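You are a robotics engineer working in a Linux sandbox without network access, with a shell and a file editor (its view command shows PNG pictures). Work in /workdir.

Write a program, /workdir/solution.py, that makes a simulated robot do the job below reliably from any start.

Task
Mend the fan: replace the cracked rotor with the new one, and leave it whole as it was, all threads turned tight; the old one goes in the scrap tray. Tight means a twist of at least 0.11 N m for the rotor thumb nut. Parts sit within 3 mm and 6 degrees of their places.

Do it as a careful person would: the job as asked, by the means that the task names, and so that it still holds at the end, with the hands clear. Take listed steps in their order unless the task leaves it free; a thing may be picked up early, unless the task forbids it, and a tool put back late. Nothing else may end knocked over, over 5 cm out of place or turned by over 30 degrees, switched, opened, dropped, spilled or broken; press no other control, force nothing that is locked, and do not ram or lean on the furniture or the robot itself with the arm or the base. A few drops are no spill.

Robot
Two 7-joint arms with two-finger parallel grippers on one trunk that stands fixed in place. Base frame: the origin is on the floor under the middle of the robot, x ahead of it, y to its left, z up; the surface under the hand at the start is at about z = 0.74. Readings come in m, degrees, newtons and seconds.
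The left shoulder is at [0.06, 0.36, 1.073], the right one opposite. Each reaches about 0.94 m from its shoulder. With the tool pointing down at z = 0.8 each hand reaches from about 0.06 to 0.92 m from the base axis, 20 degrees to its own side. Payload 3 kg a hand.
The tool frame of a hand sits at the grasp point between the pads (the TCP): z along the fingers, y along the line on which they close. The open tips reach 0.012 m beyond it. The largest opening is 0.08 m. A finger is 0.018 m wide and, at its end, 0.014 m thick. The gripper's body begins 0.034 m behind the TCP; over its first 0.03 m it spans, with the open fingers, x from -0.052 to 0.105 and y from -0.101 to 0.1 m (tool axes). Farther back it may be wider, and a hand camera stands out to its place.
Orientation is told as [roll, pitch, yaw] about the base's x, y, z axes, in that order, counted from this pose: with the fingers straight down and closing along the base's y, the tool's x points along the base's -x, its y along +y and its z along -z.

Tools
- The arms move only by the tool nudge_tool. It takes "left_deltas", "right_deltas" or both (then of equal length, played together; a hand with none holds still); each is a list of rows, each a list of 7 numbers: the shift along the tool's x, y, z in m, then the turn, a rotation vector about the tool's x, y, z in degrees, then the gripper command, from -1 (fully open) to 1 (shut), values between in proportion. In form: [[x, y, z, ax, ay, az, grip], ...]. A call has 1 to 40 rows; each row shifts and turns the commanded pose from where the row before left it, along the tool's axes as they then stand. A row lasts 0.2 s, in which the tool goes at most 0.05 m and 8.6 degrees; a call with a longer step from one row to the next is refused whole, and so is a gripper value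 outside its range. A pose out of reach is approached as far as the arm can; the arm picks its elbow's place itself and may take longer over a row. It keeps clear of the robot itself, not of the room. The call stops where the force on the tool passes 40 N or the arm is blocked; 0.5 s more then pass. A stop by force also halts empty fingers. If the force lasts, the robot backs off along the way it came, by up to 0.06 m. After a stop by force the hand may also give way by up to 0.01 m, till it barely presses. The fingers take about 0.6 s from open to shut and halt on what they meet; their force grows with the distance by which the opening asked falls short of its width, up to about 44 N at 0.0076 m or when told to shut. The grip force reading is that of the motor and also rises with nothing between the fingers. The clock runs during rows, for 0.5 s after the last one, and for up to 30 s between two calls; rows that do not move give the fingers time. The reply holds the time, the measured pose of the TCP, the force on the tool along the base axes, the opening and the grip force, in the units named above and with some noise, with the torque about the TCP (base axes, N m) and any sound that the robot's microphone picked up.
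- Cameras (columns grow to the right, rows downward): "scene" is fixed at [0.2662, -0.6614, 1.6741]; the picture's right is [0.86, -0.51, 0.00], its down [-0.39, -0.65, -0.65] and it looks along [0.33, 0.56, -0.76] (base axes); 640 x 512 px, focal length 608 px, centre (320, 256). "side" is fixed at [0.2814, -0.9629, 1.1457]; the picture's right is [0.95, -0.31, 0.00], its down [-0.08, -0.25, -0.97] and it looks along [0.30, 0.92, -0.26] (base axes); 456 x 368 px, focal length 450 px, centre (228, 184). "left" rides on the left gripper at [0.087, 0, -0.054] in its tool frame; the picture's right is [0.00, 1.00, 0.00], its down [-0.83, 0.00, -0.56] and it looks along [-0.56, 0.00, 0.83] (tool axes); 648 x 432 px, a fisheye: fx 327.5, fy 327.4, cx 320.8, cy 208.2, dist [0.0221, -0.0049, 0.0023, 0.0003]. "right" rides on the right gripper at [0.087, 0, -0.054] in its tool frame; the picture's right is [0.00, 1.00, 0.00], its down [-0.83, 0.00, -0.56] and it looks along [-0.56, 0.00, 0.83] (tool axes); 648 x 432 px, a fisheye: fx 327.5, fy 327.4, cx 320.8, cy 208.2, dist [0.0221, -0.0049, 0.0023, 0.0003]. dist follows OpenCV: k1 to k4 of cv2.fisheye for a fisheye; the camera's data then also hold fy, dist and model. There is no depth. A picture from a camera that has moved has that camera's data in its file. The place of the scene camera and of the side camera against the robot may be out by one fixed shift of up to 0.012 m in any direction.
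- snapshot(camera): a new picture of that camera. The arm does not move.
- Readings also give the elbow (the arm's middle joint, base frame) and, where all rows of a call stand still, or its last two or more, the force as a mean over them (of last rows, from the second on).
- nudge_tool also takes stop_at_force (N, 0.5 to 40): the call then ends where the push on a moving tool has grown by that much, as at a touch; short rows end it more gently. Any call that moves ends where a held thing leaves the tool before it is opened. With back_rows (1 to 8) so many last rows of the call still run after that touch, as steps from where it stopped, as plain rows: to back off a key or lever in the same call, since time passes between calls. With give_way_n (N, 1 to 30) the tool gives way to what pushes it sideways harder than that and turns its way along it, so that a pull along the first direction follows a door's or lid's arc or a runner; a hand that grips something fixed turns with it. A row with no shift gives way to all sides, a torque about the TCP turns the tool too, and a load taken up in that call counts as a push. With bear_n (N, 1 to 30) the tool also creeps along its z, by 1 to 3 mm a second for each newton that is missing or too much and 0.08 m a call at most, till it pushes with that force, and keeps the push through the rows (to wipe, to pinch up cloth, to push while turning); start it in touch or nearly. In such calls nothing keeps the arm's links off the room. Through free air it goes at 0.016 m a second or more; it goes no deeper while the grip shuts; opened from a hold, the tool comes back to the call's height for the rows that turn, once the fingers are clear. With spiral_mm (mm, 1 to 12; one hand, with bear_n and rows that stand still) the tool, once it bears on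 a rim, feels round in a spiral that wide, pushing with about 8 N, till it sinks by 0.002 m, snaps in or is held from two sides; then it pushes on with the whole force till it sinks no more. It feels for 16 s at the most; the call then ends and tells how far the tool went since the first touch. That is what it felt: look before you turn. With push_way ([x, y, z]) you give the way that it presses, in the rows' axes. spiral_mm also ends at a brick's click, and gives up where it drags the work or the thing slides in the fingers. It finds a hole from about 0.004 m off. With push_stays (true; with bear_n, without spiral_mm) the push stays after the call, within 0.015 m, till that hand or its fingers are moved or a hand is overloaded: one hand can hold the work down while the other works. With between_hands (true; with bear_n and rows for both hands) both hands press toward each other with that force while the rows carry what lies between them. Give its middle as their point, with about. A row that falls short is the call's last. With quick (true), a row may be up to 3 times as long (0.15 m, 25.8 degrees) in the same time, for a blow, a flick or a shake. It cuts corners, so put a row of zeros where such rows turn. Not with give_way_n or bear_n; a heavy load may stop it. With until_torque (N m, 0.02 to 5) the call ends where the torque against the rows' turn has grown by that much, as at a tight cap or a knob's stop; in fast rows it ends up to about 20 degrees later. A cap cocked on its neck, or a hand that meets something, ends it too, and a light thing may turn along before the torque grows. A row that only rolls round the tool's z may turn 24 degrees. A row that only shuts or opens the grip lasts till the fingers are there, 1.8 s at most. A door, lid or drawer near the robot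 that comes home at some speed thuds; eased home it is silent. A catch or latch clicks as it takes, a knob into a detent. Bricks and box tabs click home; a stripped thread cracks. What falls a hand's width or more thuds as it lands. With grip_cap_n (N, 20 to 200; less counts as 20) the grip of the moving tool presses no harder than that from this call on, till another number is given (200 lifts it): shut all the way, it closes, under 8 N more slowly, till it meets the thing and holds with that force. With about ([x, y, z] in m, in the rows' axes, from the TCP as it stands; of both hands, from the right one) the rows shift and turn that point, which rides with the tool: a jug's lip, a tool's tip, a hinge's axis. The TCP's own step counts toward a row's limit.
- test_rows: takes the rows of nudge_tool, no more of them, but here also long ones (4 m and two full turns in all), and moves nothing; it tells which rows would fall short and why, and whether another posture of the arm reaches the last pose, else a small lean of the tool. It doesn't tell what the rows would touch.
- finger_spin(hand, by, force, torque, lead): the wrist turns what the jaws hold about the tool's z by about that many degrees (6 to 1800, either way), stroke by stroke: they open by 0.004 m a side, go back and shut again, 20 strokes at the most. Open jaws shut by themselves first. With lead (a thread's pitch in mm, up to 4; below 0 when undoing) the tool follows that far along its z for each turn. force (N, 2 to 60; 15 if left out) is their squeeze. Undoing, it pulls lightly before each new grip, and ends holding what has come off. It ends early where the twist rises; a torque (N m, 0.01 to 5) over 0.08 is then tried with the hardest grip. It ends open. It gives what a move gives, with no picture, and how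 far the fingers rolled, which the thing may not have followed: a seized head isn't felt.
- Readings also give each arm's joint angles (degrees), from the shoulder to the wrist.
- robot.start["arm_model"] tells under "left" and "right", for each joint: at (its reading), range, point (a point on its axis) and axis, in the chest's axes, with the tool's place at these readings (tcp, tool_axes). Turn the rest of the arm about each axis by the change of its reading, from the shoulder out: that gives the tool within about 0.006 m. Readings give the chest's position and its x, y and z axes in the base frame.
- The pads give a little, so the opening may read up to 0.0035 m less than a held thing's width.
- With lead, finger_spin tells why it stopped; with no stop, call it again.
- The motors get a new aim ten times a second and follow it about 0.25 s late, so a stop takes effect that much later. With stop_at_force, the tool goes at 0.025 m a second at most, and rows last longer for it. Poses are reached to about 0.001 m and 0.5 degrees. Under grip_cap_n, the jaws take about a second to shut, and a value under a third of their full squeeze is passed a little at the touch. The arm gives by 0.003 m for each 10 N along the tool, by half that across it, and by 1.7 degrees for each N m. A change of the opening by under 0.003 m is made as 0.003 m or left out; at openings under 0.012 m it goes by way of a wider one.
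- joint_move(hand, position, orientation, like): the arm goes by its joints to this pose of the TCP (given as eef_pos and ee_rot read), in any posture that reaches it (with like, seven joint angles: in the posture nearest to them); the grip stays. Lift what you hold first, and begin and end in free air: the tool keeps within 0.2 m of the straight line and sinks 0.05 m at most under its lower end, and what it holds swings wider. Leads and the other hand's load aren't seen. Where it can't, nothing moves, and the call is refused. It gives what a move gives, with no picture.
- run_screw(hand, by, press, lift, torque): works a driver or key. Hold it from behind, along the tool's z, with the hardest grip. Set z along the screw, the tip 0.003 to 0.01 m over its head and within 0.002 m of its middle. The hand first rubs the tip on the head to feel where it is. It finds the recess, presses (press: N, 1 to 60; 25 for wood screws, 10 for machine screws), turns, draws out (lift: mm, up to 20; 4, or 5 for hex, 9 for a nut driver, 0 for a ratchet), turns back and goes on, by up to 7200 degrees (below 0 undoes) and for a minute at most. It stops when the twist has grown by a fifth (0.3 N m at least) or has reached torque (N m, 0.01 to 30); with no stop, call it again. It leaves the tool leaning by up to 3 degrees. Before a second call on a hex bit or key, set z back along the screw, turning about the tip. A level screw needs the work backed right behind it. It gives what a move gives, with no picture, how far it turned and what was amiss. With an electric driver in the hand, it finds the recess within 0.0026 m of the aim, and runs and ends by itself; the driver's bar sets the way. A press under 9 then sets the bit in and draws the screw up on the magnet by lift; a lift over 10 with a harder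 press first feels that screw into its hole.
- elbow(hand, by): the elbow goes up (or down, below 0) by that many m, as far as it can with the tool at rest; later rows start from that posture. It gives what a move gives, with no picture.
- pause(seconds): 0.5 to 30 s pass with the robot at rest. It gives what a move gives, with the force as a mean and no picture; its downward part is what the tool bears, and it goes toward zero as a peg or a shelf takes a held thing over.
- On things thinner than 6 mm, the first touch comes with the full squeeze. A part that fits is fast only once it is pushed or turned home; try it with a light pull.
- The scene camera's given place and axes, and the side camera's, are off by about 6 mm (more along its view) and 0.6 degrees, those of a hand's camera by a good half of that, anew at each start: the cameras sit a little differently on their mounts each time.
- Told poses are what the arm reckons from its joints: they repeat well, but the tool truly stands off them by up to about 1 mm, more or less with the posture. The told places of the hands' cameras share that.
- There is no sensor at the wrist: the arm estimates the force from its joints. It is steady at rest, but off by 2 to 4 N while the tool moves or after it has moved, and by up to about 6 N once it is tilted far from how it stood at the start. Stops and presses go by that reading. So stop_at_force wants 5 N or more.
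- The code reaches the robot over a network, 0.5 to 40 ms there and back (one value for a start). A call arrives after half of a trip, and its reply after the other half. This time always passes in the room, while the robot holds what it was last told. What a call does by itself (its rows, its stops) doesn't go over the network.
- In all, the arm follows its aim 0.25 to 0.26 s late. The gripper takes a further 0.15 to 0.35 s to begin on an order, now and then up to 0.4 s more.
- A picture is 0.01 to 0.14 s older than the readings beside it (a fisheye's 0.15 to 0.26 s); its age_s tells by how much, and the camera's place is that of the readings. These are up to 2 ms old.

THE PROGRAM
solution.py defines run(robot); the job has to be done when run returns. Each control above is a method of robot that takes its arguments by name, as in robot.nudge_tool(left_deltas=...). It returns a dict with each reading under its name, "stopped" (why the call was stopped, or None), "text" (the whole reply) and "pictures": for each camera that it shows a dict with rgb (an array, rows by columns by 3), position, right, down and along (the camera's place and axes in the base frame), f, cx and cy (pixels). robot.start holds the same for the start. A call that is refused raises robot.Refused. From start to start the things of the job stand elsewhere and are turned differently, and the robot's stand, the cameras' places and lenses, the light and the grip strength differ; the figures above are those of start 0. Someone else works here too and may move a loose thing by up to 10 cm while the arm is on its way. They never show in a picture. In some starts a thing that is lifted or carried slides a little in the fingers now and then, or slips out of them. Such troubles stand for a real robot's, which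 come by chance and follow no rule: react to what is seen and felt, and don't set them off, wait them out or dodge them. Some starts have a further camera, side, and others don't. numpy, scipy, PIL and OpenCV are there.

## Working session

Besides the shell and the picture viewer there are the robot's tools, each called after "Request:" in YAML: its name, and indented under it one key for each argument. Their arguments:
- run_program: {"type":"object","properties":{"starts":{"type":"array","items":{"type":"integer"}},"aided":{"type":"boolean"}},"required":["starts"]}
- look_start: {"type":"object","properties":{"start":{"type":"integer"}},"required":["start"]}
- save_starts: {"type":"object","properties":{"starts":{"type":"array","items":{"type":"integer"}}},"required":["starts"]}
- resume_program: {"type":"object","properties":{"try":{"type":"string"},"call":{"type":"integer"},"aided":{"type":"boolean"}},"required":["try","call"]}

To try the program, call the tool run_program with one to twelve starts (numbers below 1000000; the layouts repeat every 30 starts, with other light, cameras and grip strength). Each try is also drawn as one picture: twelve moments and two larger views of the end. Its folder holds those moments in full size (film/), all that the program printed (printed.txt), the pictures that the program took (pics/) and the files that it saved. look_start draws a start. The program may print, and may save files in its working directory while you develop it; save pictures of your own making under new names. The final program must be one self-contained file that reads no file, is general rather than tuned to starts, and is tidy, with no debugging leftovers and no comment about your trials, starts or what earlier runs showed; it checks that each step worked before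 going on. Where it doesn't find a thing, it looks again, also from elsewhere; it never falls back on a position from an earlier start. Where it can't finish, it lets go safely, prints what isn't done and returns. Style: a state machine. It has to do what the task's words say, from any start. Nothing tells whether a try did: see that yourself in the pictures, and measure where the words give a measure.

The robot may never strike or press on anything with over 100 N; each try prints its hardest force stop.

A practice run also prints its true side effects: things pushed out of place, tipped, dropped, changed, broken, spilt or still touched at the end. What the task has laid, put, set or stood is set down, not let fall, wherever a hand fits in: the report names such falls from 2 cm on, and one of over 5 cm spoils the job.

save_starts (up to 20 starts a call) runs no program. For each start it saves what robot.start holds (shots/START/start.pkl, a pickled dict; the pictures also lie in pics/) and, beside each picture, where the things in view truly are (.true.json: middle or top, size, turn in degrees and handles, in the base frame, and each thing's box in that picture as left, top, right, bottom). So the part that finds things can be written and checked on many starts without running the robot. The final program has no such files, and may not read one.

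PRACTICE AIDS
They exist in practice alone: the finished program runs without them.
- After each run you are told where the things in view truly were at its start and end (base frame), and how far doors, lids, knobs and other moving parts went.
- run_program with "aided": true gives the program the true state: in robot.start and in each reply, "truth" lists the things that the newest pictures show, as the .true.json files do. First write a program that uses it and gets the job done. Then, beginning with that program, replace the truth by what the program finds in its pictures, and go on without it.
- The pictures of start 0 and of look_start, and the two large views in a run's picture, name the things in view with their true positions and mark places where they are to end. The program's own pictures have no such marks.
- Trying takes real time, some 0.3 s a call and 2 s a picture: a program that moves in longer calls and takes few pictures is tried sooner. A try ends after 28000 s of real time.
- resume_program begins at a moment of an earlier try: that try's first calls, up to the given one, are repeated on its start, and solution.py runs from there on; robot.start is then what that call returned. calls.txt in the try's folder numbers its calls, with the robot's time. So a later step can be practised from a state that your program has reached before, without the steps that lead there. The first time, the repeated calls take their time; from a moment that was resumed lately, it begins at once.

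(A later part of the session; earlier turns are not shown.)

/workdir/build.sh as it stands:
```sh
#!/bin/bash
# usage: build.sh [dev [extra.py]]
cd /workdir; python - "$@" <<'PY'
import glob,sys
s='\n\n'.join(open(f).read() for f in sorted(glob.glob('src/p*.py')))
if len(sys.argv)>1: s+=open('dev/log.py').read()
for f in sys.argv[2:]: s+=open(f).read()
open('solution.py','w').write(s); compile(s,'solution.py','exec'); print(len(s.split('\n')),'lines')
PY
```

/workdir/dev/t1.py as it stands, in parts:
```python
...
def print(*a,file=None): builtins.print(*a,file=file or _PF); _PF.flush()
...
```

```bash
cd /workdir && cat src/p1_see.py
```

```text
# ---------------------------------------------------------------- geometry

def turn(degrees, axis="z"):
    return Rotation.from_euler(axis, degrees, degrees=True).as_matrix()


def wrap(degrees, period=360.0):
    return (degrees + period / 2) % period - period / 2


def unit(v):
    return v / np.maximum(np.linalg.norm(v, axis=-1, keepdims=True), 1e-12)


def gap(a, b):
    """Distance between two places, seen from above."""
    return math.hypot(a[0] - b[0], a[1] - b[1])


def circle(radius, z=0.0, count=48):
    a = np.linspace(0, 2 * np.pi, count, endpoint=False)
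    return np.column_stack([radius * np.cos(a), radius * np.sin(a), np.full(count, z)])


class Pose:
    """Place and axes of a thing or a tool."""

    def __init__(self, p, R=None):
        self.p = np.array(p, float)
        self.R = np.eye(3) if R is None else R

    def __mul__(self, other):
        return Pose(self.p + self.R @ other.p, self.R @ other.R)

    def inverse(self):
        return Pose(-self.R.T @ self.p, self.R.T)

    def place(self, points):
        return self.p + np.asarray(points) @ self.R.T

    def at_height(self, z):
        return Pose([self.p[0], self.p[1], z], self.R)

    def raised(self, by):
        return self.at_height(self.p[2] + by)

    def stepped(self, step, axes):
        """This pose after a shift and a turn (m, radians) along some axes."""
        return Pose(self.p + axes @ step[:3], Rotation.from_rotvec(axes @ step[3:]).as_matrix() @ self.R)

    @property
    def yaw(self):
        return math.degrees(math.atan2(-self.R[0, 1], self.R[1, 1]))

    @property
    def heading(self):
        """The way toward which it tilts."""
        return math.degrees(math.atan2(self.R[1, 2], self.R[0, 2]))

    @property
    def tilt(self):
        return math.degrees(math.acos(np.clip(self.R[2, 2], -1, 1)))


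def upright(xy, z, yaw=0.0):
    return Pose([xy[0], xy[1], z], turn(yaw))


def leaning(place, yaw, lean):
    return Pose(place, turn(yaw) @ turn(lean, "y"))


def lean_of(pose):
    """How far a pose tilts toward x."""
    return math.degrees(math.atan2(pose.R[0, 2], pose.R[2, 2]))


# ---------------------------------------------------------------- shapes
# A shape is a list of pieces. A piece has a colour and gives its outline as seen from an eye:
# closed loops of points, each with +1 if the piece lies inside the loop and -1 if outside.

def spread(corners, count):
    loop = np.vstack([corners, corners[:1]])
    run = np.r_[0, np.cumsum(np.linalg.norm(np.diff(loop, axis=0), axis=1))]
    at = (np.arange(count) + 0.5) * run[-1] / count
    return np.column_stack([np.interp(at, run, axis) for axis in loop.T])


class Solid:
    """A convex piece, given by points on its skin."""

    def __init__(self, colour, points, count=60):
        self.colour, self.points, self.count = colour, np.array(points, float), count

    def outline(self, eye):
        rays = self.points - eye
        axes = np.linalg.svd(rays.mean(0)[None])[2]
        flat = rays @ axes[1:].T / np.abs(rays @ axes[0])[:, None]
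        hull = cv2.convexHull(flat.astype(np.float32), returnPoints=False)[:, 0]
        return [(spread(self.points[hull], self.count), 1)]


class Sheet:
    """A thin piece, given by the corners of its rim."""

    def __init__(self, colour, corners, count=60):
        self.colour, self.points = colour, spread(np.array(corners, float), count)

    def outline(self, eye):
        return [(self.points, 1)]


class Hoop:
    """A level ring of round wire."""

    def __init__(self, colour, radius, z, wire, count=110):
        self.colour, self.points, self.wire = colour, circle(radius, z, count), wire

    def outline(self, eye):
        along = np.roll(self.points, -1, 0) - np.roll(self.points, 1, 0)
        side = unit(np.cross(along, self.points - eye))
        side *= self.wire * np.sign(np.sum(side[:, :2] * self.points[:, :2]))
        return [(self.points + side, 1), (self.points - side, -1)]


def drum(colour, radius, low, high, round_top=0.0, round_foot=0.0, count=60):
    """An upright cylinder with rounded edges."""
    rings = []
    for a in np.linspace(0, np.pi / 2, 5):
        rings.append(circle(radius - round_top * (1 - np.cos(a)), high - round_top * (1 - np.sin(a))))
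        rings.append(circle(radius - round_foot * (1 - np.cos(a)), low + round_foot * (1 - np.sin(a))))
    return Solid(colour, np.vstack(rings), count)


def placed(shape, pose):
    pieces = [copy.copy(piece) for piece in shape]
    for piece in pieces:
        piece.points = pose.place(piece.points)
    return pieces


# ---------------------------------------------------------------- pictures

# Colours as ranges of log(red / green), log(blue / green) and log(green), counted from the table top's.
COLOURS = {
    "red": ((0.40, 9), (-0.15, 9), (-9, 9)),
    "orange": ((0.13, 0.62), (-9, 0.10), (-9, 9)),
    "green": ((-9, -0.42), (-9, 0.52), (-9, 9)),
    "blue": ((-9, -0.36), (0.50, 9), (-9, 9)),
    "pale": ((-0.42, -0.08), (0.16, 0.50), (-0.55, 9)),
    "grey": ((-0.42, -0.08), (0.16, 0.50), (-1.1, 9)),
    "tan": ((-0.15, 0.15), (-0.40, -0.08), (-9, 9)),
    "wood": ((-0.08, 0.08), (-0.08, 0.10), (-0.9, 9)),
}
EDGE_WEIGHT = 0.5


def sample(image, uv):
    flat = uv.reshape(len(uv), -1, 2).astype(np.float32)
    values = cv2.remap(image, flat[..., 0], flat[..., 1], cv2.INTER_LINEAR)
    return values.reshape(uv.shape[:-1] + image.shape[2:])


class Camera:
    """What has been learnt of one camera: how it sits on its mount and how it shows the table top."""

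    def __init__(self):
        self.mount = Pose([0, 0, 0])
        self.doubt = np.r_[[0.004] * 3, np.radians([0.4] * 3)]  # how far off that it may sit, along and about its axes
        self.wood = None


class View:
    """One fisheye picture with its lens and place."""

    def __init__(self, picture, camera):
        self.camera = camera
        self.told = Pose(picture["position"], Rotation.from_matrix(
            np.array([picture["right"], picture["down"], picture["along"]]).T).as_matrix())
        self.focal = np.array([picture["f"], picture["fy"]])
        self.centre = np.array([picture["cx"], picture["cy"]])
        self.dist = picture["dist"]
        self.rgb = cv2.GaussianBlur(np.asarray(picture["rgb"], np.float32), (0, 0), 0.7)
        self.size = np.array(self.rgb.shape[1::-1])
        red, green, blue = np.moveaxis(np.log(self.rgb + 6), -1, 0)
        self.tint = np.dstack([red - green, blue - green, green])
        self.masks = {}
        if camera.wood is None:
            camera.wood = self.table_tint()

    @property
    def pose(self):
        return self.told * self.camera.mount

    def project(self, points):
        pose = self.pose
        q = (np.asarray(points) - pose.p) @ pose.R
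        off = np.hypot(q[..., 0], q[..., 1]) + 1e-12
        angle = np.arctan2(off, q[..., 2])
        stretch = 1 + sum(k * angle ** (2 * i + 2) for i, k in enumerate(self.dist))
        return self.centre + self.focal * q[..., :2] * (angle * stretch / off)[..., None]

    def shows(self, uv, margin=2):
        return np.all((uv >= margin) & (uv < self.size - 1 - margin), axis=-1)

    def table_tint(self):
        """The commonest tint of the working surface in front of the robot."""
        x, y = np.mgrid[0.35:0.9:0.01, -0.6:0.6:0.01]
        uv = self.project(np.dstack([x, y, np.full_like(x, TABLE)])).reshape(-1, 2)
        tints = sample(self.tint, uv[self.shows(uv)])
        warmth = tints[:, 0] - tints[:, 1]
        tints = tints[warmth > np.percentile(warmth, 85) - 0.2]
        tint = np.median(tints, 0)
        return np.median(tints[np.linalg.norm(tints[:, :2] - tint[:2], axis=1) < 0.1], 0)

    def mask(self, colour):
        """How well each pixel fits a colour, from 0 to 1."""
        if colour not in self.masks:
            low, high = np.array(COLOURS[colour], np.float32).T
            tint = self.tint - self.camera.wood.astype(np.float32)
            inside = np.minimum(tint - low, high - tint).min(-1)
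            self.masks[colour] = np.clip(0.5 + inside / 0.08, 0, 1)
        return self.masks[colour]

    def share(self, colour, points):
        """How well the picture fits a colour at these places; nan where it doesn't show them."""
        uv = self.project(points)
        return np.where(self.shows(uv), sample(self.mask(colour), uv), np.nan)

    def edges(self, colour, uv, outward, reach):
        """How far out from each pixel, along its normal, the colour ends; nan where it doesn't."""
        t = np.arange(-reach - 2, reach + 2.01, 0.5)
        lines = uv[:, None] + t[:, None] * outward[:, None]
        fits, rgb = sample(self.mask(colour), lines), sample(self.rgb, lines)
        drop = fits[:, :-8] - fits[:, 8:]
        steep = np.linalg.norm(rgb[:, 2:] - rgb[:, :-2], axis=-1) / (np.linalg.norm(rgb, axis=-1).mean(1)[:, None] + 40)
        before, here, after = steep[:, 2:-4], steep[:, 3:-3], steep[:, 4:-2]
        t = t[4:-4]
        good = (drop > 0.4) & (here > 0.015) & (here >= before) & (here >= after) & self.shows(lines[:, 4:-4], 4)
        score = np.where(good, drop * np.sqrt(here) * (1 - 0.5 * (t / reach) ** 2), 0)
        best = np.arange(len(uv)), score.argmax(1)
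        peak = 0.25 * (before - after)[best] / np.minimum((before - 2 * here + after)[best], -1e-9)
        return np.where(score[best] > 0, t[best[1]] + peak, np.nan)

    def compare(self, shape, pose, reach):
        """Outline points of a shape, the pixels gained per metre that each moves, and how far off the edges lie."""
        eye = pose.inverse().place(self.pose.p)
        found = []
        for piece in shape:
            for loop, sign in piece.outline(eye):
                points = pose.place(loop)
                uv = self.project(points)
                along = np.roll(uv, -1, 0) - np.roll(uv, 1, 0)
                outward = unit(np.column_stack([along[:, 1], -along[:, 0]]))
                outward *= sign * np.sign(np.sum((uv - uv.mean(0)) * outward))
                gain = np.column_stack([np.sum((self.project(points + 1e-5 * axis) - uv) * outward, 1)
                                        for axis in np.eye(3)]) / 1e-5
                found.append((points, gain, self.edges(piece.colour, uv, outward, reach)))
        return [np.concatenate(column) for column in zip(*found)]


def fit(shape, guess, views, shift, swing=(0, 0, 0), axes=np.eye(3), reach=12, learn=False):
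    """Moves a shape till its outline lies on the edges in some views of one camera.

    shift (m) and swing (degrees) tell how far off the guess may be, along and about the axes.
    The camera's place on its mount is fitted too as far as it is in doubt, and kept if learn is set.
    Gives the pose and the share of the outline that lies on an edge.
    """
    camera = views[0].camera
    mount = camera.mount
    sigma = np.r_[shift, np.radians(swing), camera.doubt]
    state = np.zeros(12)
    pose, support = guess, 0.0
    for span in (reach, reach, max(reach // 2, 3), max(reach // 3, 3), 3, 2, 2):
        slopes, offs = [], []
        for view in views:
            points, gain, off = view.compare(shape, pose, span)
            lens = view.pose
            slopes.append(np.hstack([gain @ axes, np.cross(points - pose.p, gain) @ axes,
                                     -gain @ lens.R, -np.cross(points - lens.p, gain) @ lens.R]))
            offs.append(off)
        slope, off = np.vstack(slopes) * sigma, np.concatenate(offs)
        seen = np.isfinite(off)
        slope, off = slope[seen], off[seen]
        step = np.zeros(12)
        for scale in (span / 2, span / 3, span / 5, span / 5):
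            weight = EDGE_WEIGHT / (1 + ((off - slope @ step) / scale) ** 2) ** 2
            step = np.linalg.solve((slope.T * weight) @ slope + np.eye(12), (slope.T * weight) @ off - state)
        support = np.sum(np.abs(off - slope @ step) < 1.0) / len(seen)
        state += step
        pose = pose.stepped((step * sigma)[:6], axes)
        camera.mount = camera.mount.stepped((step * sigma)[6:], camera.mount.R)
    if not learn:
        camera.mount = mount
    return pose, support
```

```bash
cd /workdir && ./build.sh && rm -rf src_final3 && cp -r src src_final3 && cat > dev/tidy.py <<'PY'
import ast,re,collections
s=open('/workdir/solution.py').read(); t=ast.parse(s)
print('long',[i+1 for i,l in enumerate(s.split('\n')) if len(l)>120],'trailing',[i+1 for i,l in enumerate(s.split('\n')) if l!=l.rstrip()])
words=collections.Counter(re.findall(r'\w+',s))
names=[n.name for n in ast.walk(t) if isinstance(n,(ast.FunctionDef,ast.ClassDef))]
names+=[x.id for n in t.body if isinstance(n,ast.Assign) for g in n.targets for x in ast.walk(g) if isinstance(x,ast.Name)]
names+=[(a.asname or a.name) for n in t.body if isinstance(n,(ast.Import,ast.ImportFrom)) for a in n.names]
print('once',[n for n in names if words[n]<2 and words[n.upper()]<1 and not n.startswith('__')])
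print('suspect',re.findall(r'truth|open\(|pickle|json|_LOG|DROP|run \d|start \d|TODO|debug',s))
print('prints',[l.strip()[:70] for l in s.split('\n') if 'print(' in l])
PY
python dev/tidy.py; python -m pyflakes solution.py 2>&1 | head -3; md5sum solution.py
```

```text
1731 lines
long [] trailing []
once []
suspect []
prints ['print(f"Trouble trying to {state.value}: {trouble}.")', 'print(f"Trouble trying to {State.FINISH.value}: {trouble}.")', 'print("Not done: " + "; ".join(state.value for state in self.todo) + "', 'print("The fan is mended.")']
python3.13: No module named pyflakes
716b86fe81667b7af09d8f49c9ccd73f  solution.py
```

Request:
run_program:
  starts: [71,72,73,74,75,76,77,78,79,80,81,178]

```text
start 71: the program ran to its end; ended at 1049 s after 561 calls; force stops 0; side effects: none; picture: runs/045_start71/film.png
truly, at the start (base frame, m): new rotor middle [0.653, 0.33, 0.757], turned -73.0 degrees; fan guard middle [0.56, 0.0, 0.912], turned -90.0 degrees; rotor thumb nut middle [0.56, 0.0, 0.904], turned -90.0 degrees; guard clip middle [0.56, 0.118, 0.897], turned -90.0 degrees; guard clip middle [0.56, -0.118, 0.897], turned -90.0 degrees; cracked rotor middle [0.56, -0.006, 0.877], turned -90.0 degrees; tfan scrap top [0.57, -0.32, 0.744], turned -111.0 degrees; scrap tray middle [0.57, -0.32, 0.751], turned -111.0 degrees; table fan middle [0.56, 0.0, 0.823], turned -90.0 degrees; leaflet middle [0.84, -0.272, 0.873], turned -93.0 degrees
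truly, at the end (base frame, m): new rotor middle [0.562, -0.006, 0.877], turned -92.0 degrees; fan guard middle [0.562, 0.0, 0.912], turned -92.0 degrees; rotor thumb nut middle [0.562, 0.001, 0.904], turned -118.0 degrees; guard clip middle [0.566, 0.119, 0.897], turned -90.0 degrees; guard clip middle [0.559, -0.117, 0.897], turned -91.0 degrees; cracked rotor middle [0.571, -0.328, 0.761], turned -90.0 degrees; tfan scrap top [0.57, -0.32, 0.744], turned -111.0 degrees; scrap tray middle [0.57, -0.32, 0.751], turned -111.0 degrees
The fan is mended.

start 72: the program ran to its end; ended at 1030 s after 552 calls; force stops 0; side effects: none; picture: runs/045_start72/film.png
truly, at the start (base frame, m): new rotor middle [0.549, 0.297, 0.757], turned 127.0 degrees; fan guard middle [0.51, 0.0, 0.912], turned -90.0 degrees; rotor thumb nut middle [0.51, 0.0, 0.904], turned -90.0 degrees; guard clip middle [0.51, 0.118, 0.897], turned -90.0 degrees; guard clip middle [0.51, -0.118, 0.897], turned -90.0 degrees; cracked rotor middle [0.51, -0.006, 0.877], turned -90.0 degrees; tfan scrap top [0.422, -0.33, 0.744], turned -53.0 degrees; table fan middle [0.51, 0.0, 0.823], turned -90.0 degrees; scrap tray middle [0.422, -0.33, 0.751], turned -53.0 degrees; leaflet middle [0.775, -0.33, 0.873], turned -87.0 degrees
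truly, at the end (base frame, m): new rotor middle [0.507, 0.003, 0.877], turned 149.0 degrees; fan guard middle [0.511, 0.0, 0.912], turned -92.0 degrees; rotor thumb nut middle [0.512, 0.0, 0.904], turned -92.0 degrees; guard clip middle [0.515, 0.118, 0.897], turned -90.0 degrees; guard clip middle [0.508, -0.118, 0.897], turned -92.0 degrees; cracked rotor middle [0.422, -0.335, 0.761], turned -90.0 degrees; tfan scrap top [0.422, -0.33, 0.744], turned -53.0 degrees; scrap tray middle [0.422, -0.33, 0.751], turned -53.0 degrees; leaflet middle [0.775, -0.33, 0.873], turned -87.0 degrees
The fan is mended.

start 73: the program ran to its end; ended at 1238 s after 708 calls; force stops 0; side effects: none; picture: runs/045_start73/film.png
truly, at the start (base frame, m): new rotor middle [0.521, 0.344, 0.757], turned -177.0 degrees; fan guard middle [0.56, 0.0, 0.912], turned -90.0 degrees; rotor thumb nut middle [0.56, 0.0, 0.904], turned -90.0 degrees; guard clip middle [0.56, 0.118, 0.897], turned -90.0 degrees; guard clip middle [0.56, -0.118, 0.897], turned -90.0 degrees; cracked rotor middle [0.56, -0.007, 0.877], turned -90.0 degrees; tfan scrap top [0.525, -0.294, 0.744], turned -60.0 degrees; leaflet middle [0.877, -0.398, 0.873], turned -93.0 degrees; scrap tray middle [0.525, -0.294, 0.751], turned -60.0 degrees; table fan middle [0.56, 0.0, 0.823], turned -90.0 degrees
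truly, at the end (base frame, m): new rotor middle [0.557, 0.004, 0.877], turned 146.0 degrees; fan guard middle [0.563, 0.001, 0.912], turned -94.0 degrees; rotor thumb nut middle [0.563, 0.001, 0.904], turned 30.0 degrees; guard clip middle [0.57, 0.118, 0.897], turned -94.0 degrees; guard clip middle [0.555, -0.117, 0.897], turned -94.0 degrees; cracked rotor middle [0.525, -0.3, 0.761], turned -90.0 degrees; tfan scrap top [0.525, -0.294, 0.744], turned -60.0 degrees; scrap tray middle [0.525, -0.294, 0.751], turned -60.0 degrees; leaflet middle [0.877, -0.398, 0.873], turned -93.0 degrees
Trouble trying to screw the thumb nut on: the left hand has lost its hold.
The fan is mended.

start 74: the program ran to its end; ended at 1056 s after 573 calls; force stops 0; side effects: none; picture: runs/045_start74/film.png
truly, at the start (base frame, m): new rotor middle [0.639, 0.285, 0.757], turned -94.0 degrees; fan guard middle [0.56, 0.0, 0.912], turned -90.0 degrees; rotor thumb nut middle [0.56, 0.0, 0.904], turned -90.0 degrees; guard clip middle [0.56, 0.118, 0.897], turned -90.0 degrees; guard clip middle [0.56, -0.118, 0.897], turned -90.0 degrees; cracked rotor middle [0.56, -0.006, 0.877], turned -90.0 degrees; tfan scrap top [0.531, -0.291, 0.744], turned -73.0 degrees; scrap tray middle [0.531, -0.291, 0.751], turned -73.0 degrees; table fan middle [0.56, 0.0, 0.823], turned -90.0 degrees; leaflet middle [0.843, -0.315, 0.873], turned -84.0 degrees
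truly, at the end (base frame, m): new rotor middle [0.562, -0.007, 0.877], turned -93.0 degrees; fan guard middle [0.563, 0.0, 0.912], turned -93.0 degrees; rotor thumb nut middle [0.562, 0.0, 0.904], turned -100.0 degrees; guard clip middle [0.569, 0.118, 0.897], turned -95.0 degrees; guard clip middle [0.556, -0.118, 0.897], turned -74.0 degrees; cracked rotor middle [0.53, -0.296, 0.761], turned -90.0 degrees; tfan scrap top [0.531, -0.291, 0.744], turned -73.0 degrees; scrap tray middle [0.531, -0.291, 0.751], turned -73.0 degrees; leaflet middle [0.843, -0.315, 0.873], turned -84.0 degrees
The fan is mended.

start 75: the program ran to its end; ended at 1075 s after 591 calls; force stops 0; side effects: none; picture: runs/045_start75/film.png
truly, at the start (base frame, m): new rotor middle [0.585, 0.27, 0.757], turned 105.0 degrees; fan guard middle [0.51, -0.1, 0.912], turned -90.0 degrees; rotor thumb nut middle [0.51, -0.1, 0.904], turned -90.0 degrees; guard clip middle [0.51, 0.018, 0.897], turned -90.0 degrees; guard clip middle [0.51, -0.218, 0.897], turned -90.0 degrees; cracked rotor middle [0.51, -0.107, 0.877], turned -90.0 degrees; tfan scrap top [0.554, -0.357, 0.744], turned -83.0 degrees; scrap tray middle [0.554, -0.357, 0.751], turned -83.0 degrees; leaflet middle [0.8, -0.337, 0.873], turned -95.0 degrees; table fan middle [0.51, -0.1, 0.823], turned -90.0 degrees
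truly, at the end (base frame, m): new rotor middle [0.505, -0.095, 0.877], turned 146.0 degrees; fan guard middle [0.511, -0.099, 0.912], turned -95.0 degrees; rotor thumb nut middle [0.511, -0.099, 0.904], turned -96.0 degrees; guard clip middle [0.52, 0.018, 0.897], turned -95.0 degrees; guard clip middle [0.502, -0.217, 0.897], turned -94.0 degrees; cracked rotor middle [0.555, -0.365, 0.761], turned -90.0 degrees; tfan scrap top [0.554, -0.357, 0.744], turned -83.0 degrees; scrap tray middle [0.554, -0.357, 0.751], turned -83.0 degrees; leaflet middle [0.8, -0.337, 0.873], turned -95.0 degrees
The fan is mended.

start 76: the program ran to its end; ended at 1034 s after 559 calls; force stops 0; side effects: none; picture: runs/045_start76/film.png
truly, at the start (base frame, m): new rotor middle [0.485, 0.269, 0.757], turned -11.0 degrees; fan guard middle [0.56, 0.0, 0.912], turned -90.0 degrees; rotor thumb nut middle [0.56, 0.0, 0.904], turned -90.0 degrees; guard clip middle [0.56, 0.118, 0.897], turned -90.0 degrees; guard clip middle [0.56, -0.118, 0.897], turned -90.0 degrees; cracked rotor middle [0.56, -0.007, 0.877], turned -90.0 degrees; tfan scrap top [0.467, -0.265, 0.744], turned -86.0 degrees; scrap tray middle [0.467, -0.265, 0.751], turned -86.0 degrees; leaflet middle [0.865, -0.291, 0.873], turned -93.0 degrees; table fan middle [0.56, 0.0, 0.823], turned -90.0 degrees
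truly, at the end (base frame, m): new rotor middle [0.568, 0.003, 0.877], turned 25.0 degrees; fan guard middle [0.563, 0.0, 0.912], turned -95.0 degrees; rotor thumb nut middle [0.562, 0.001, 0.904], turned -112.0 degrees; guard clip middle [0.572, 0.118, 0.897], turned -94.0 degrees; guard clip middle [0.553, -0.117, 0.897], turned -69.0 degrees; cracked rotor middle [0.467, -0.273, 0.761], turned -85.0 degrees; tfan scrap top [0.467, -0.265, 0.744], turned -86.0 degrees; scrap tray middle [0.467, -0.265, 0.751], turned -86.0 degrees
The fan is mended.

start 77: the program ran to its end; ended at 1070 s after 589 calls; force stops 0; side effects: none; picture: runs/045_start77/film.png
truly, at the start (base frame, m): new rotor middle [0.498, 0.309, 0.757], turned 79.0 degrees; fan guard middle [0.46, 0.0, 0.912], turned -90.0 degrees; rotor thumb nut middle [0.46, 0.0, 0.904], turned -90.0 degrees; guard clip middle [0.46, 0.118, 0.897], turned -90.0 degrees; guard clip middle [0.46, -0.118, 0.897], turned -90.0 degrees; cracked rotor middle [0.46, -0.006, 0.877], turned -90.0 degrees; tfan scrap top [0.444, -0.275, 0.744], turned -84.0 degrees; table fan middle [0.46, 0.0, 0.823], turned -90.0 degrees; scrap tray middle [0.444, -0.275, 0.751], turned -84.0 degrees; leaflet middle [0.747, -0.39, 0.873], turned -83.0 degrees
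truly, at the end (base frame, m): new rotor middle [0.467, 0.003, 0.877], turned 27.0 degrees; fan guard middle [0.46, 0.001, 0.912], turned -93.0 degrees; rotor thumb nut middle [0.461, 0.0, 0.904], turned -114.0 degrees; guard clip middle [0.467, 0.118, 0.897], turned -92.0 degrees; guard clip middle [0.454, -0.118, 0.897], turned -93.0 degrees; cracked rotor middle [0.445, -0.281, 0.761], turned -89.0 degrees; tfan scrap top [0.444, -0.275, 0.744], turned -84.0 degrees; leaflet middle [0.747, -0.39, 0.873], turned -83.0 degrees; scrap tray middle [0.444, -0.275, 0.751], turned -84.0 degrees
The fan is mended.

start 78: the program ran to its end; ended at 1048 s after 562 calls; force stops 0; side effects: none; picture: runs/045_start78/film.png
truly, at the start (base frame, m): new rotor middle [0.506, 0.291, 0.757], turned -92.0 degrees; fan guard middle [0.46, 0.0, 0.912], turned -90.0 degrees; rotor thumb nut middle [0.46, 0.0, 0.904], turned -90.0 degrees; guard clip middle [0.46, 0.118, 0.897], turned -90.0 degrees; guard clip middle [0.46, -0.118, 0.897], turned -90.0 degrees; cracked rotor middle [0.46, -0.006, 0.877], turned -90.0 degrees; tfan scrap top [0.448, -0.331, 0.744], turned -94.0 degrees; leaflet middle [0.801, -0.308, 0.873], turned -88.0 degrees; table fan middle [0.46, 0.0, 0.823], turned -90.0 degrees
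truly, at the end (base frame, m): new rotor middle [0.462, -0.006, 0.877], turned -92.0 degrees; fan guard middle [0.463, 0.0, 0.912], turned -91.0 degrees; rotor thumb nut middle [0.463, 0.0, 0.904], turned -96.0 degrees; guard clip middle [0.465, 0.118, 0.897], turned -92.0 degrees; guard clip middle [0.46, -0.118, 0.897], turned -92.0 degrees; cracked rotor middle [0.449, -0.338, 0.761], turned -89.0 degrees; tfan scrap top [0.448, -0.331, 0.744], turned -94.0 degrees; scrap tray middle [0.448, -0.331, 0.751], turned -94.0 degrees; leaflet middle [0.801, -0.308, 0.873], turned -88.0 degrees
The fan is mended.

start 79: the program ran to its end; ended at 800 s after 511 calls; force stops 0; side effects: tfan clip0 on the floor; picture: runs/045_start79/film.png
truly, at the start (base frame, m): new rotor middle [0.39, 0.264, 0.757], turned 90.0 degrees; fan guard middle [0.46, 0.0, 0.912], turned -90.0 degrees; rotor thumb nut middle [0.46, 0.0, 0.904], turned -90.0 degrees; guard clip middle [0.46, 0.118, 0.897], turned -90.0 degrees; guard clip middle [0.46, -0.118, 0.897], turned -90.0 degrees; cracked rotor middle [0.46, -0.006, 0.877], turned -90.0 degrees; tfan scrap top [0.442, -0.312, 0.744], turned -106.0 degrees; table fan middle [0.46, 0.0, 0.823], turned -90.0 degrees; leaflet middle [0.773, -0.267, 0.873], turned -81.0 degrees; scrap tray middle [0.442, -0.312, 0.751], turned -106.0 degrees
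truly, at the end (base frame, m): new rotor middle [0.39, 0.264, 0.757], turned 90.0 degrees; fan guard middle [0.462, 0.0, 0.912], turned -90.0 degrees; rotor thumb nut middle [0.461, 0.0, 0.904], turned -90.0 degrees; guard clip middle [0.611, -0.469, 0.75], turned -122.0 degrees; cracked rotor middle [0.461, -0.006, 0.877], turned -90.0 degrees; tfan scrap top [0.442, -0.312, 0.744], turned -106.0 degrees; scrap tray middle [0.442, -0.312, 0.751], turned -106.0 degrees; leaflet middle [0.773, -0.267, 0.873], turned -81.0 degrees
Trouble trying to pull the clips off: the left hand has lost its hold.
Trouble trying to put things in order: the left clip is not to be seen.
Trouble trying to put things in order: the left clip is not to be seen.
Trouble trying to put things in order: the left clip is not to be seen.
Trouble trying to put things in order: the left clip is not to be seen.
Not done: pull the clips off; lift the guard off; undo the thumb nut; lay the cracked rotor in the scrap tray; put the new rotor on; screw the thumb nut on; tighten the thumb nut; put the guard on; push the clips on; check the work.

start 80: the program ran to its end; ended at 1076 s after 576 calls; force stops 0; side effects: none; picture: runs/045_start80/film.png
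truly, at the start (base frame, m): new rotor middle [0.617, 0.342, 0.757], turned -16.0 degrees; fan guard middle [0.56, 0.0, 0.912], turned -90.0 degrees; rotor thumb nut middle [0.56, 0.0, 0.904], turned -90.0 degrees; guard clip middle [0.56, 0.118, 0.897], turned -90.0 degrees; guard clip middle [0.56, -0.118, 0.897], turned -90.0 degrees; cracked rotor middle [0.56, -0.007, 0.877], turned -90.0 degrees; tfan scrap top [0.57, -0.306, 0.744], turned -76.0 degrees; table fan middle [0.56, 0.0, 0.823], turned -90.0 degrees; scrap tray middle [0.57, -0.306, 0.751], turned -76.0 degrees; leaflet middle [0.816, -0.183, 0.873], turned -90.0 degrees
truly, at the end (base frame, m): new rotor middle [0.569, 0.002, 0.877], turned 28.0 degrees; fan guard middle [0.562, -0.001, 0.912], turned -92.0 degrees; rotor thumb nut middle [0.563, -0.001, 0.904], turned -111.0 degrees; guard clip middle [0.567, 0.117, 0.897], turned -95.0 degrees; guard clip middle [0.558, -0.118, 0.897], turned -67.0 degrees; cracked rotor middle [0.569, -0.314, 0.761], turned -90.0 degrees; tfan scrap top [0.57, -0.306, 0.744], turned -76.0 degrees; scrap tray middle [0.57, -0.306, 0.751], turned -76.0 degrees
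The fan is mended.

start 81: the program ran to its end; ended at 1039 s after 563 calls; force stops 0; side effects: none; picture: runs/045_start81/film.png
truly, at the start (base frame, m): new rotor middle [0.598, 0.25, 0.757], turned -67.0 degrees; fan guard middle [0.51, -0.05, 0.912], turned -90.0 degrees; rotor thumb nut middle [0.51, -0.05, 0.904], turned -90.0 degrees; guard clip middle [0.51, 0.068, 0.897], turned -90.0 degrees; guard clip middle [0.51, -0.168, 0.897], turned -90.0 degrees; cracked rotor middle [0.51, -0.056, 0.877], turned -90.0 degrees; tfan scrap top [0.519, -0.34, 0.744], turned -92.0 degrees; scrap tray middle [0.519, -0.34, 0.751], turned -92.0 degrees; table fan middle [0.51, -0.05, 0.823], turned -90.0 degrees; leaflet middle [0.796, -0.423, 0.873], turned -87.0 degrees
truly, at the end (base frame, m): new rotor middle [0.513, -0.056, 0.877], turned -93.0 degrees; fan guard middle [0.512, -0.049, 0.912], turned -94.0 degrees; rotor thumb nut middle [0.513, -0.049, 0.904], turned -109.0 degrees; guard clip middle [0.52, 0.068, 0.897], turned -92.0 degrees; guard clip middle [0.505, -0.167, 0.897], turned -91.0 degrees; cracked rotor middle [0.52, -0.347, 0.761], turned -90.0 degrees; tfan scrap top [0.519, -0.34, 0.744], turned -92.0 degrees; scrap tray middle [0.519, -0.34, 0.751], turned -92.0 degrees; leaflet middle [0.796, -0.423, 0.873], turned -87.0 degrees
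The fan is mended.

start 178: the program ran to its end; ended at 1086 s after 561 calls; force stops 0; side effects: none; picture: runs/045_start178/film.png
truly, at the start (base frame, m): new rotor middle [0.733, 0.352, 0.757], turned 145.0 degrees; fan guard middle [0.76, 0.0, 0.912], turned -90.0 degrees; rotor thumb nut middle [0.76, 0.0, 0.904], turned -90.0 degrees; guard clip middle [0.76, 0.118, 0.897], turned -90.0 degrees; guard clip middle [0.76, -0.118, 0.897], turned -90.0 degrees; cracked rotor middle [0.76, -0.007, 0.877], turned -90.0 degrees; tfan scrap top [0.734, -0.315, 0.744], turned -92.0 degrees
truly, at the end (base frame, m): new rotor middle [0.756, 0.002, 0.877], turned 146.0 degrees; fan guard middle [0.761, -0.001, 0.912], turned -95.0 degrees; rotor thumb nut middle [0.762, -0.001, 0.904], turned -155.0 degrees; guard clip middle [0.771, 0.117, 0.897], turned -97.0 degrees; guard clip middle [0.752, -0.118, 0.897], turned -94.0 degrees; cracked rotor middle [0.733, -0.322, 0.761], turned -90.0 degrees; tfan scrap top [0.734, -0.315, 0.744], turned -92.0 degrees; scrap tray middle [0.734, -0.315, 0.751], turned -92.0 degrees
The fan is mended.
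```

```bash
cd /workdir; ls runs/045_start79 runs/045_start79/film; grep -n -i -E "thud|left the tool" runs/045_start79/calls.txt | head -5 | cut -c1-300; sed -n 95,135p runs/045_start79/calls.txt | cut -c1-200
```

```text
runs/045_start79:
calls.txt
film
film.png
pics
printed.txt
solution.py

runs/045_start79/film:
00_0s.png
01_44s.png
02_66s.png
03_114s.png
04_142s.png
05_202s.png
06_254s.png
07_351s.png
08_438s.png
09_604s.png
10_709s.png
11_800s.png
95 147.3 s nudge_tool
96 147.3 s snapshot
97 151.8 s nudge_tool
98 152.8 s nudge_tool
99 153.9 s nudge_tool
100 155.2 s nudge_tool
101 156.2 s nudge_tool
102 157.1 s nudge_tool
103 157.8 s nudge_tool
104 159.2 s nudge_tool
105 160.6 s nudge_tool
106 164.7 s nudge_tool
107 166.2 s nudge_tool
108 170.1 s nudge_tool
109 171.1 s nudge_tool
110 171.1 s snapshot
111 175.1 s nudge_tool
112 176.0 s nudge_tool
113 176.1 s snapshot
114 179.1 s nudge_tool
115 180.7 s nudge_tool
116 180.8 s snapshot
117 181.6 s nudge_tool
118 183.2 s nudge_tool
119 184.1 s nudge_tool
120 184.1 s snapshot
121 186.3 s nudge_tool
122 190.1 s nudge_tool
123 191.3 s nudge_tool
124 192.7 s nudge_tool
125 193.4 s nudge_tool
126 194.3 s nudge_tool
127 194.3 s snapshot
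128 197.3 s nudge_tool
129 198.3 s nudge_tool
130 198.3 s snapshot
131 199.1 s nudge_tool
132 199.8 s nudge_tool
133 200.5 s nudge_tool
134 201.7 s nudge_tool
135 202.6 s nudge_tool
```

View /workdir/runs/045_start79/film.png

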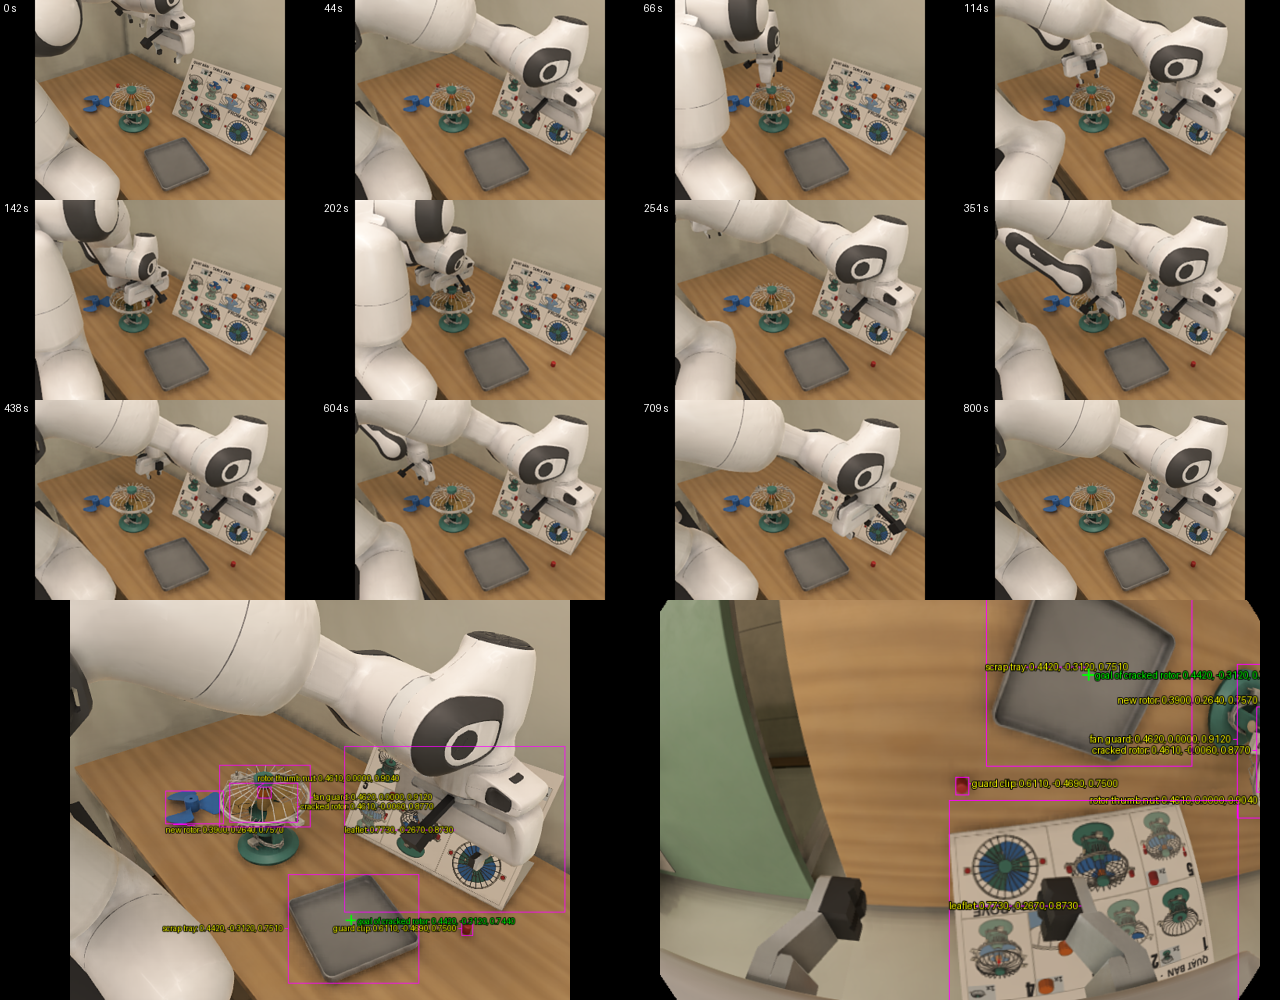

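```bash
cd /workdir && cp solution.py dev/clean_045.py && ./build.sh dev && sed -n 135,146p runs/045_start79/calls.txt; python dev/slips.py 2>&1 | tail -30 | cut -c1-200; cat dev/slips.py | head -30
```

```text
1817 lines
135 202.6 s nudge_tool
136 202.6 s snapshot
137 204.6 s nudge_tool
138 205.9 s nudge_tool
139 207.0 s pause
140 208.3 s nudge_tool
141 209.2 s nudge_tool
142 210.2 s nudge_tool
143 210.9 s nudge_tool
144 212.8 s nudge_tool
145 214.2 s nudge_tool
146 215.5 s nudge_tool
"""where real slips happened and where the part was found"""
import sys,re
for run in sys.argv[1:]:
    L=open(run+'/log.txt').read().split('\n'); fan=None
    for i,l in enumerate(L):
        m=re.search(r'calibrate -> None \((\S+) (\S+)',l)
        if m: fan=float(m[1]),float(m[2])
        if 'lost its hold' in l and 'TROUBLE' in l and 'TROUBLE' not in L[i-1]:
            p=next(re.search(r'\[(\S+), (\S+), (\S+)\]',x) for x in L[i::-1] if x.startswith('>   t'))
            e=next((x for x in L[i:] if re.search(r'examine -> True',x)),''); nm=next((x for x in L[i:] if 'make_ready' in x),'')
            q=re.search(r'\((\S+) (\S+) (\S+) y\S+ t(\S+)\)',e); r=lambda x,y:((float(x)-fan[0])**2+(float(y)-fan[1])**2)**.5
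            print(run[-7:],nm.split('make_ready')[-1].split('[')[0],l.split()[1] if l.split()[0]=='#' else l.split()[0],f'hand r {r(p[1],p[2]):.2f} z {p[3]}',q and f'-> r {r(q[1],q[2]):.2f} z {q[3]} tilt {q[4]}')
```

Request:
run_program:
  starts: [79]
  aided: true

```text
start 79: the program ran to its end; ended at 1097 s after 592 calls; force stops 0; side effects: none; picture: runs/046_start79/film.png
truly, at the start (base frame, m): new rotor middle [0.39, 0.264, 0.757], turned 90.0 degrees; fan guard middle [0.46, 0.0, 0.912], turned -90.0 degrees; rotor thumb nut middle [0.46, 0.0, 0.904], turned -90.0 degrees; guard clip middle [0.46, 0.118, 0.897], turned -90.0 degrees; guard clip middle [0.46, -0.118, 0.897], turned -90.0 degrees; cracked rotor middle [0.46, -0.006, 0.877], turned -90.0 degrees; tfan scrap top [0.442, -0.312, 0.744], turned -106.0 degrees; table fan middle [0.46, 0.0, 0.823], turned -90.0 degrees; leaflet middle [0.773, -0.267, 0.873], turned -81.0 degrees; scrap tray middle [0.442, -0.312, 0.751], turned -106.0 degrees
truly, at the end (base frame, m): new rotor middle [0.455, 0.004, 0.877], turned 145.0 degrees; fan guard middle [0.46, 0.0, 0.912], turned -95.0 degrees; rotor thumb nut middle [0.461, 0.001, 0.904], turned -96.0 degrees; guard clip middle [0.471, 0.118, 0.897], turned -95.0 degrees; guard clip middle [0.451, -0.117, 0.897], turned -92.0 degrees; cracked rotor middle [0.442, -0.319, 0.761], turned -90.0 degrees; tfan scrap top [0.442, -0.312, 0.744], turned -106.0 degrees; scrap tray middle [0.442, -0.312, 0.751], turned -106.0 degrees; leaflet middle [0.773, -0.267, 0.873], turned -81.0 degrees
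The fan is mended.
calls 592 pics 136 t 1096.9 cpu 76
```

```bash
cd /workdir && ls runs/045_start79/pics | grep png | sed -n 20,36p | tr '\n' ' '; grep -n snapshot runs/045_start79/calls.txt | sed -n 24,36p | tr '\n' ';'; cat dev/mont.py | head -20
```

```text
069_left.png 073_left.png 076_left.png 080_left.png 084_left.png 087_left.png 092_left.png 100_right.png 104_right.png 110_right.png 116_right.png 133_right.png 136_right.png 140_right.png 144_right.png 152_left.png 155_left.png 85:85 135.7 s snapshot;91:91 140.0 s snapshot;96:96 147.3 s snapshot;110:110 171.1 s snapshot;113:113 176.1 s snapshot;116:116 180.8 s snapshot;120:120 184.1 s snapshot;127:127 194.3 s snapshot;130:130 198.3 s snapshot;136:136 202.6 s snapshot;150:150 222.1 s snapshot;153:153 226.0 s snapshot;156:156 230.8 s snapshot;import sys,cv2,numpy as np
def mont(files,cols,out,scale=1.0,labels=None):
    ims=[cv2.imread(f) if isinstance(f,str) else f for f in files]
    h=max(i.shape[0] for i in ims); w=max(i.shape[1] for i in ims)
    rows=(len(ims)+cols-1)//cols
    M=np.zeros((rows*h,cols*w,3),np.uint8)
    for k,i in enumerate(ims):
        r,c=divmod(k,cols); M[r*h:r*h+i.shape[0],c*w:c*w+i.shape[1]]=i
        cv2.putText(M,str(labels[k]) if labels is not None else str(k),(c*w+5,r*h+int(22/min(scale,1))),cv2.FONT_HERSHEY_SIMPLEX,0.7/min(scale,1),(0,255,255),2)
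    if scale!=1: M=cv2.resize(M,None,fx=scale,fy=scale,interpolation=cv2.INTER_AREA if scale<1 else cv2.INTER_CUBIC)
    cv2.imwrite(out,M)
if __name__=='__main__':
    out,cols,scale=sys.argv[1],int(sys.argv[2]),float(sys.argv[3])
    fs=sys.argv[4:]
    mont(fs,cols,out,scale,[f.split('/')[-1][:-4] for f in fs])
```

```bash
cd /workdir && P=runs/045_start79/pics; python dev/mont.py dev/m.png 3 0.6 $P/144_right.png $P/152_left.png $P/155_left.png $(ls $P/*.png | sed -n 37,39p); python dev/slips.py $(ls -d runs/0{23,24,28,31,32,33,34,36,37,38,39,40,41}_* 2>/dev/null | while read d; do [ -f $d/log.txt ] && ! grep -q DROP $d/log.txt && echo $d; done) 2>&1 | cut -c1-140
```

```text
_start5  right clip  put_aside hand r 0.51 z 0.9684 -> r 0.51 z 0.7481 tilt 90.0
start16  left clip  put_aside hand r 0.50 z 0.8345 -> r 0.45 z 0.7391 tilt 0.0
start16  thumb nut  put_aside hand r 0.55 z 0.8272 -> r 0.54 z 0.7546 tilt 90.0
start23  new rotor  take_off hand r 0.00 z 0.9748 -> r 0.28 z 0.7400 tilt 0.0
_start4  thumb nut  offer hand r 0.21 z 0.9381 -> r 0.23 z 0.7398 tilt 0.0
_start5  right clip  put_aside hand r 0.54 z 0.8254 -> r 0.51 z 0.7396 tilt 0.0
start27  left clip  take_off hand r 0.23 z 0.947 -> r 0.30 z 0.7484 tilt 90.1
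start37  guard  offer hand r 0.53 z 0.8868 -> r 0.53 z 0.7400 tilt 0.0
start38  right clip  lower hand r 0.51 z 0.7932 -> r 0.51 z 0.7395 tilt 0.0
start43  new rotor  pick_up hand r 0.35 z 0.8218 -> r 0.34 z 0.7400 tilt 0.0
start43  thumb nut  offer hand r 0.23 z 0.9198 -> r 0.28 z 0.7400 tilt 0.0
start44  left clip  offer hand r 0.12 z 0.9607 -> r 0.16 z 0.7400 tilt 0.0
start45  right clip  put_aside hand r 0.48 z 0.9969 -> r 0.63 z 0.7485 tilt 90.0
start45  guard  take_off hand r 0.00 z 0.9693 -> r 0.00 z 0.8828 tilt 0.1
start45  thumb nut  offer hand r 0.36 z 0.9064 -> r 0.42 z 0.7400 tilt 0.0
start45  guard  offer hand r 0.30 z 0.9412 -> r 0.30 z 0.7400 tilt 0.0
start49  guard  lower hand r 0.48 z 0.8519 -> r 0.47 z 0.7400 tilt 0.0
start51  new rotor  offer hand r 0.32 z 0.83 -> r 0.30 z 0.7400 tilt 0.0
start51  thumb nut  offer hand r 0.22 z 0.9168 -> r 0.22 z 0.7400 tilt 0.0
start16  left clip  fit_clip hand r 0.25 z 0.9444 -> r 0.31 z 0.7485 tilt 90.0
start65  thumb nut  pick_up hand r 0.27 z 0.8218 -> r 0.31 z 0.7600 tilt 180.0
start65  TROUBLE the left hand has lost its hold  put_aside hand r 0.28 z 0.8696 -> r 0.08 z 0.7535 tilt 90.0
_start1  thumb nut  remove hand r 0.16 z 0.822 -> r 0.10 z 0.7400 tilt 0.0
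start13  left clip  put_aside hand r 0.40 z 0.8277 -> r 0.26 z 0.7485 tilt 90.0
```

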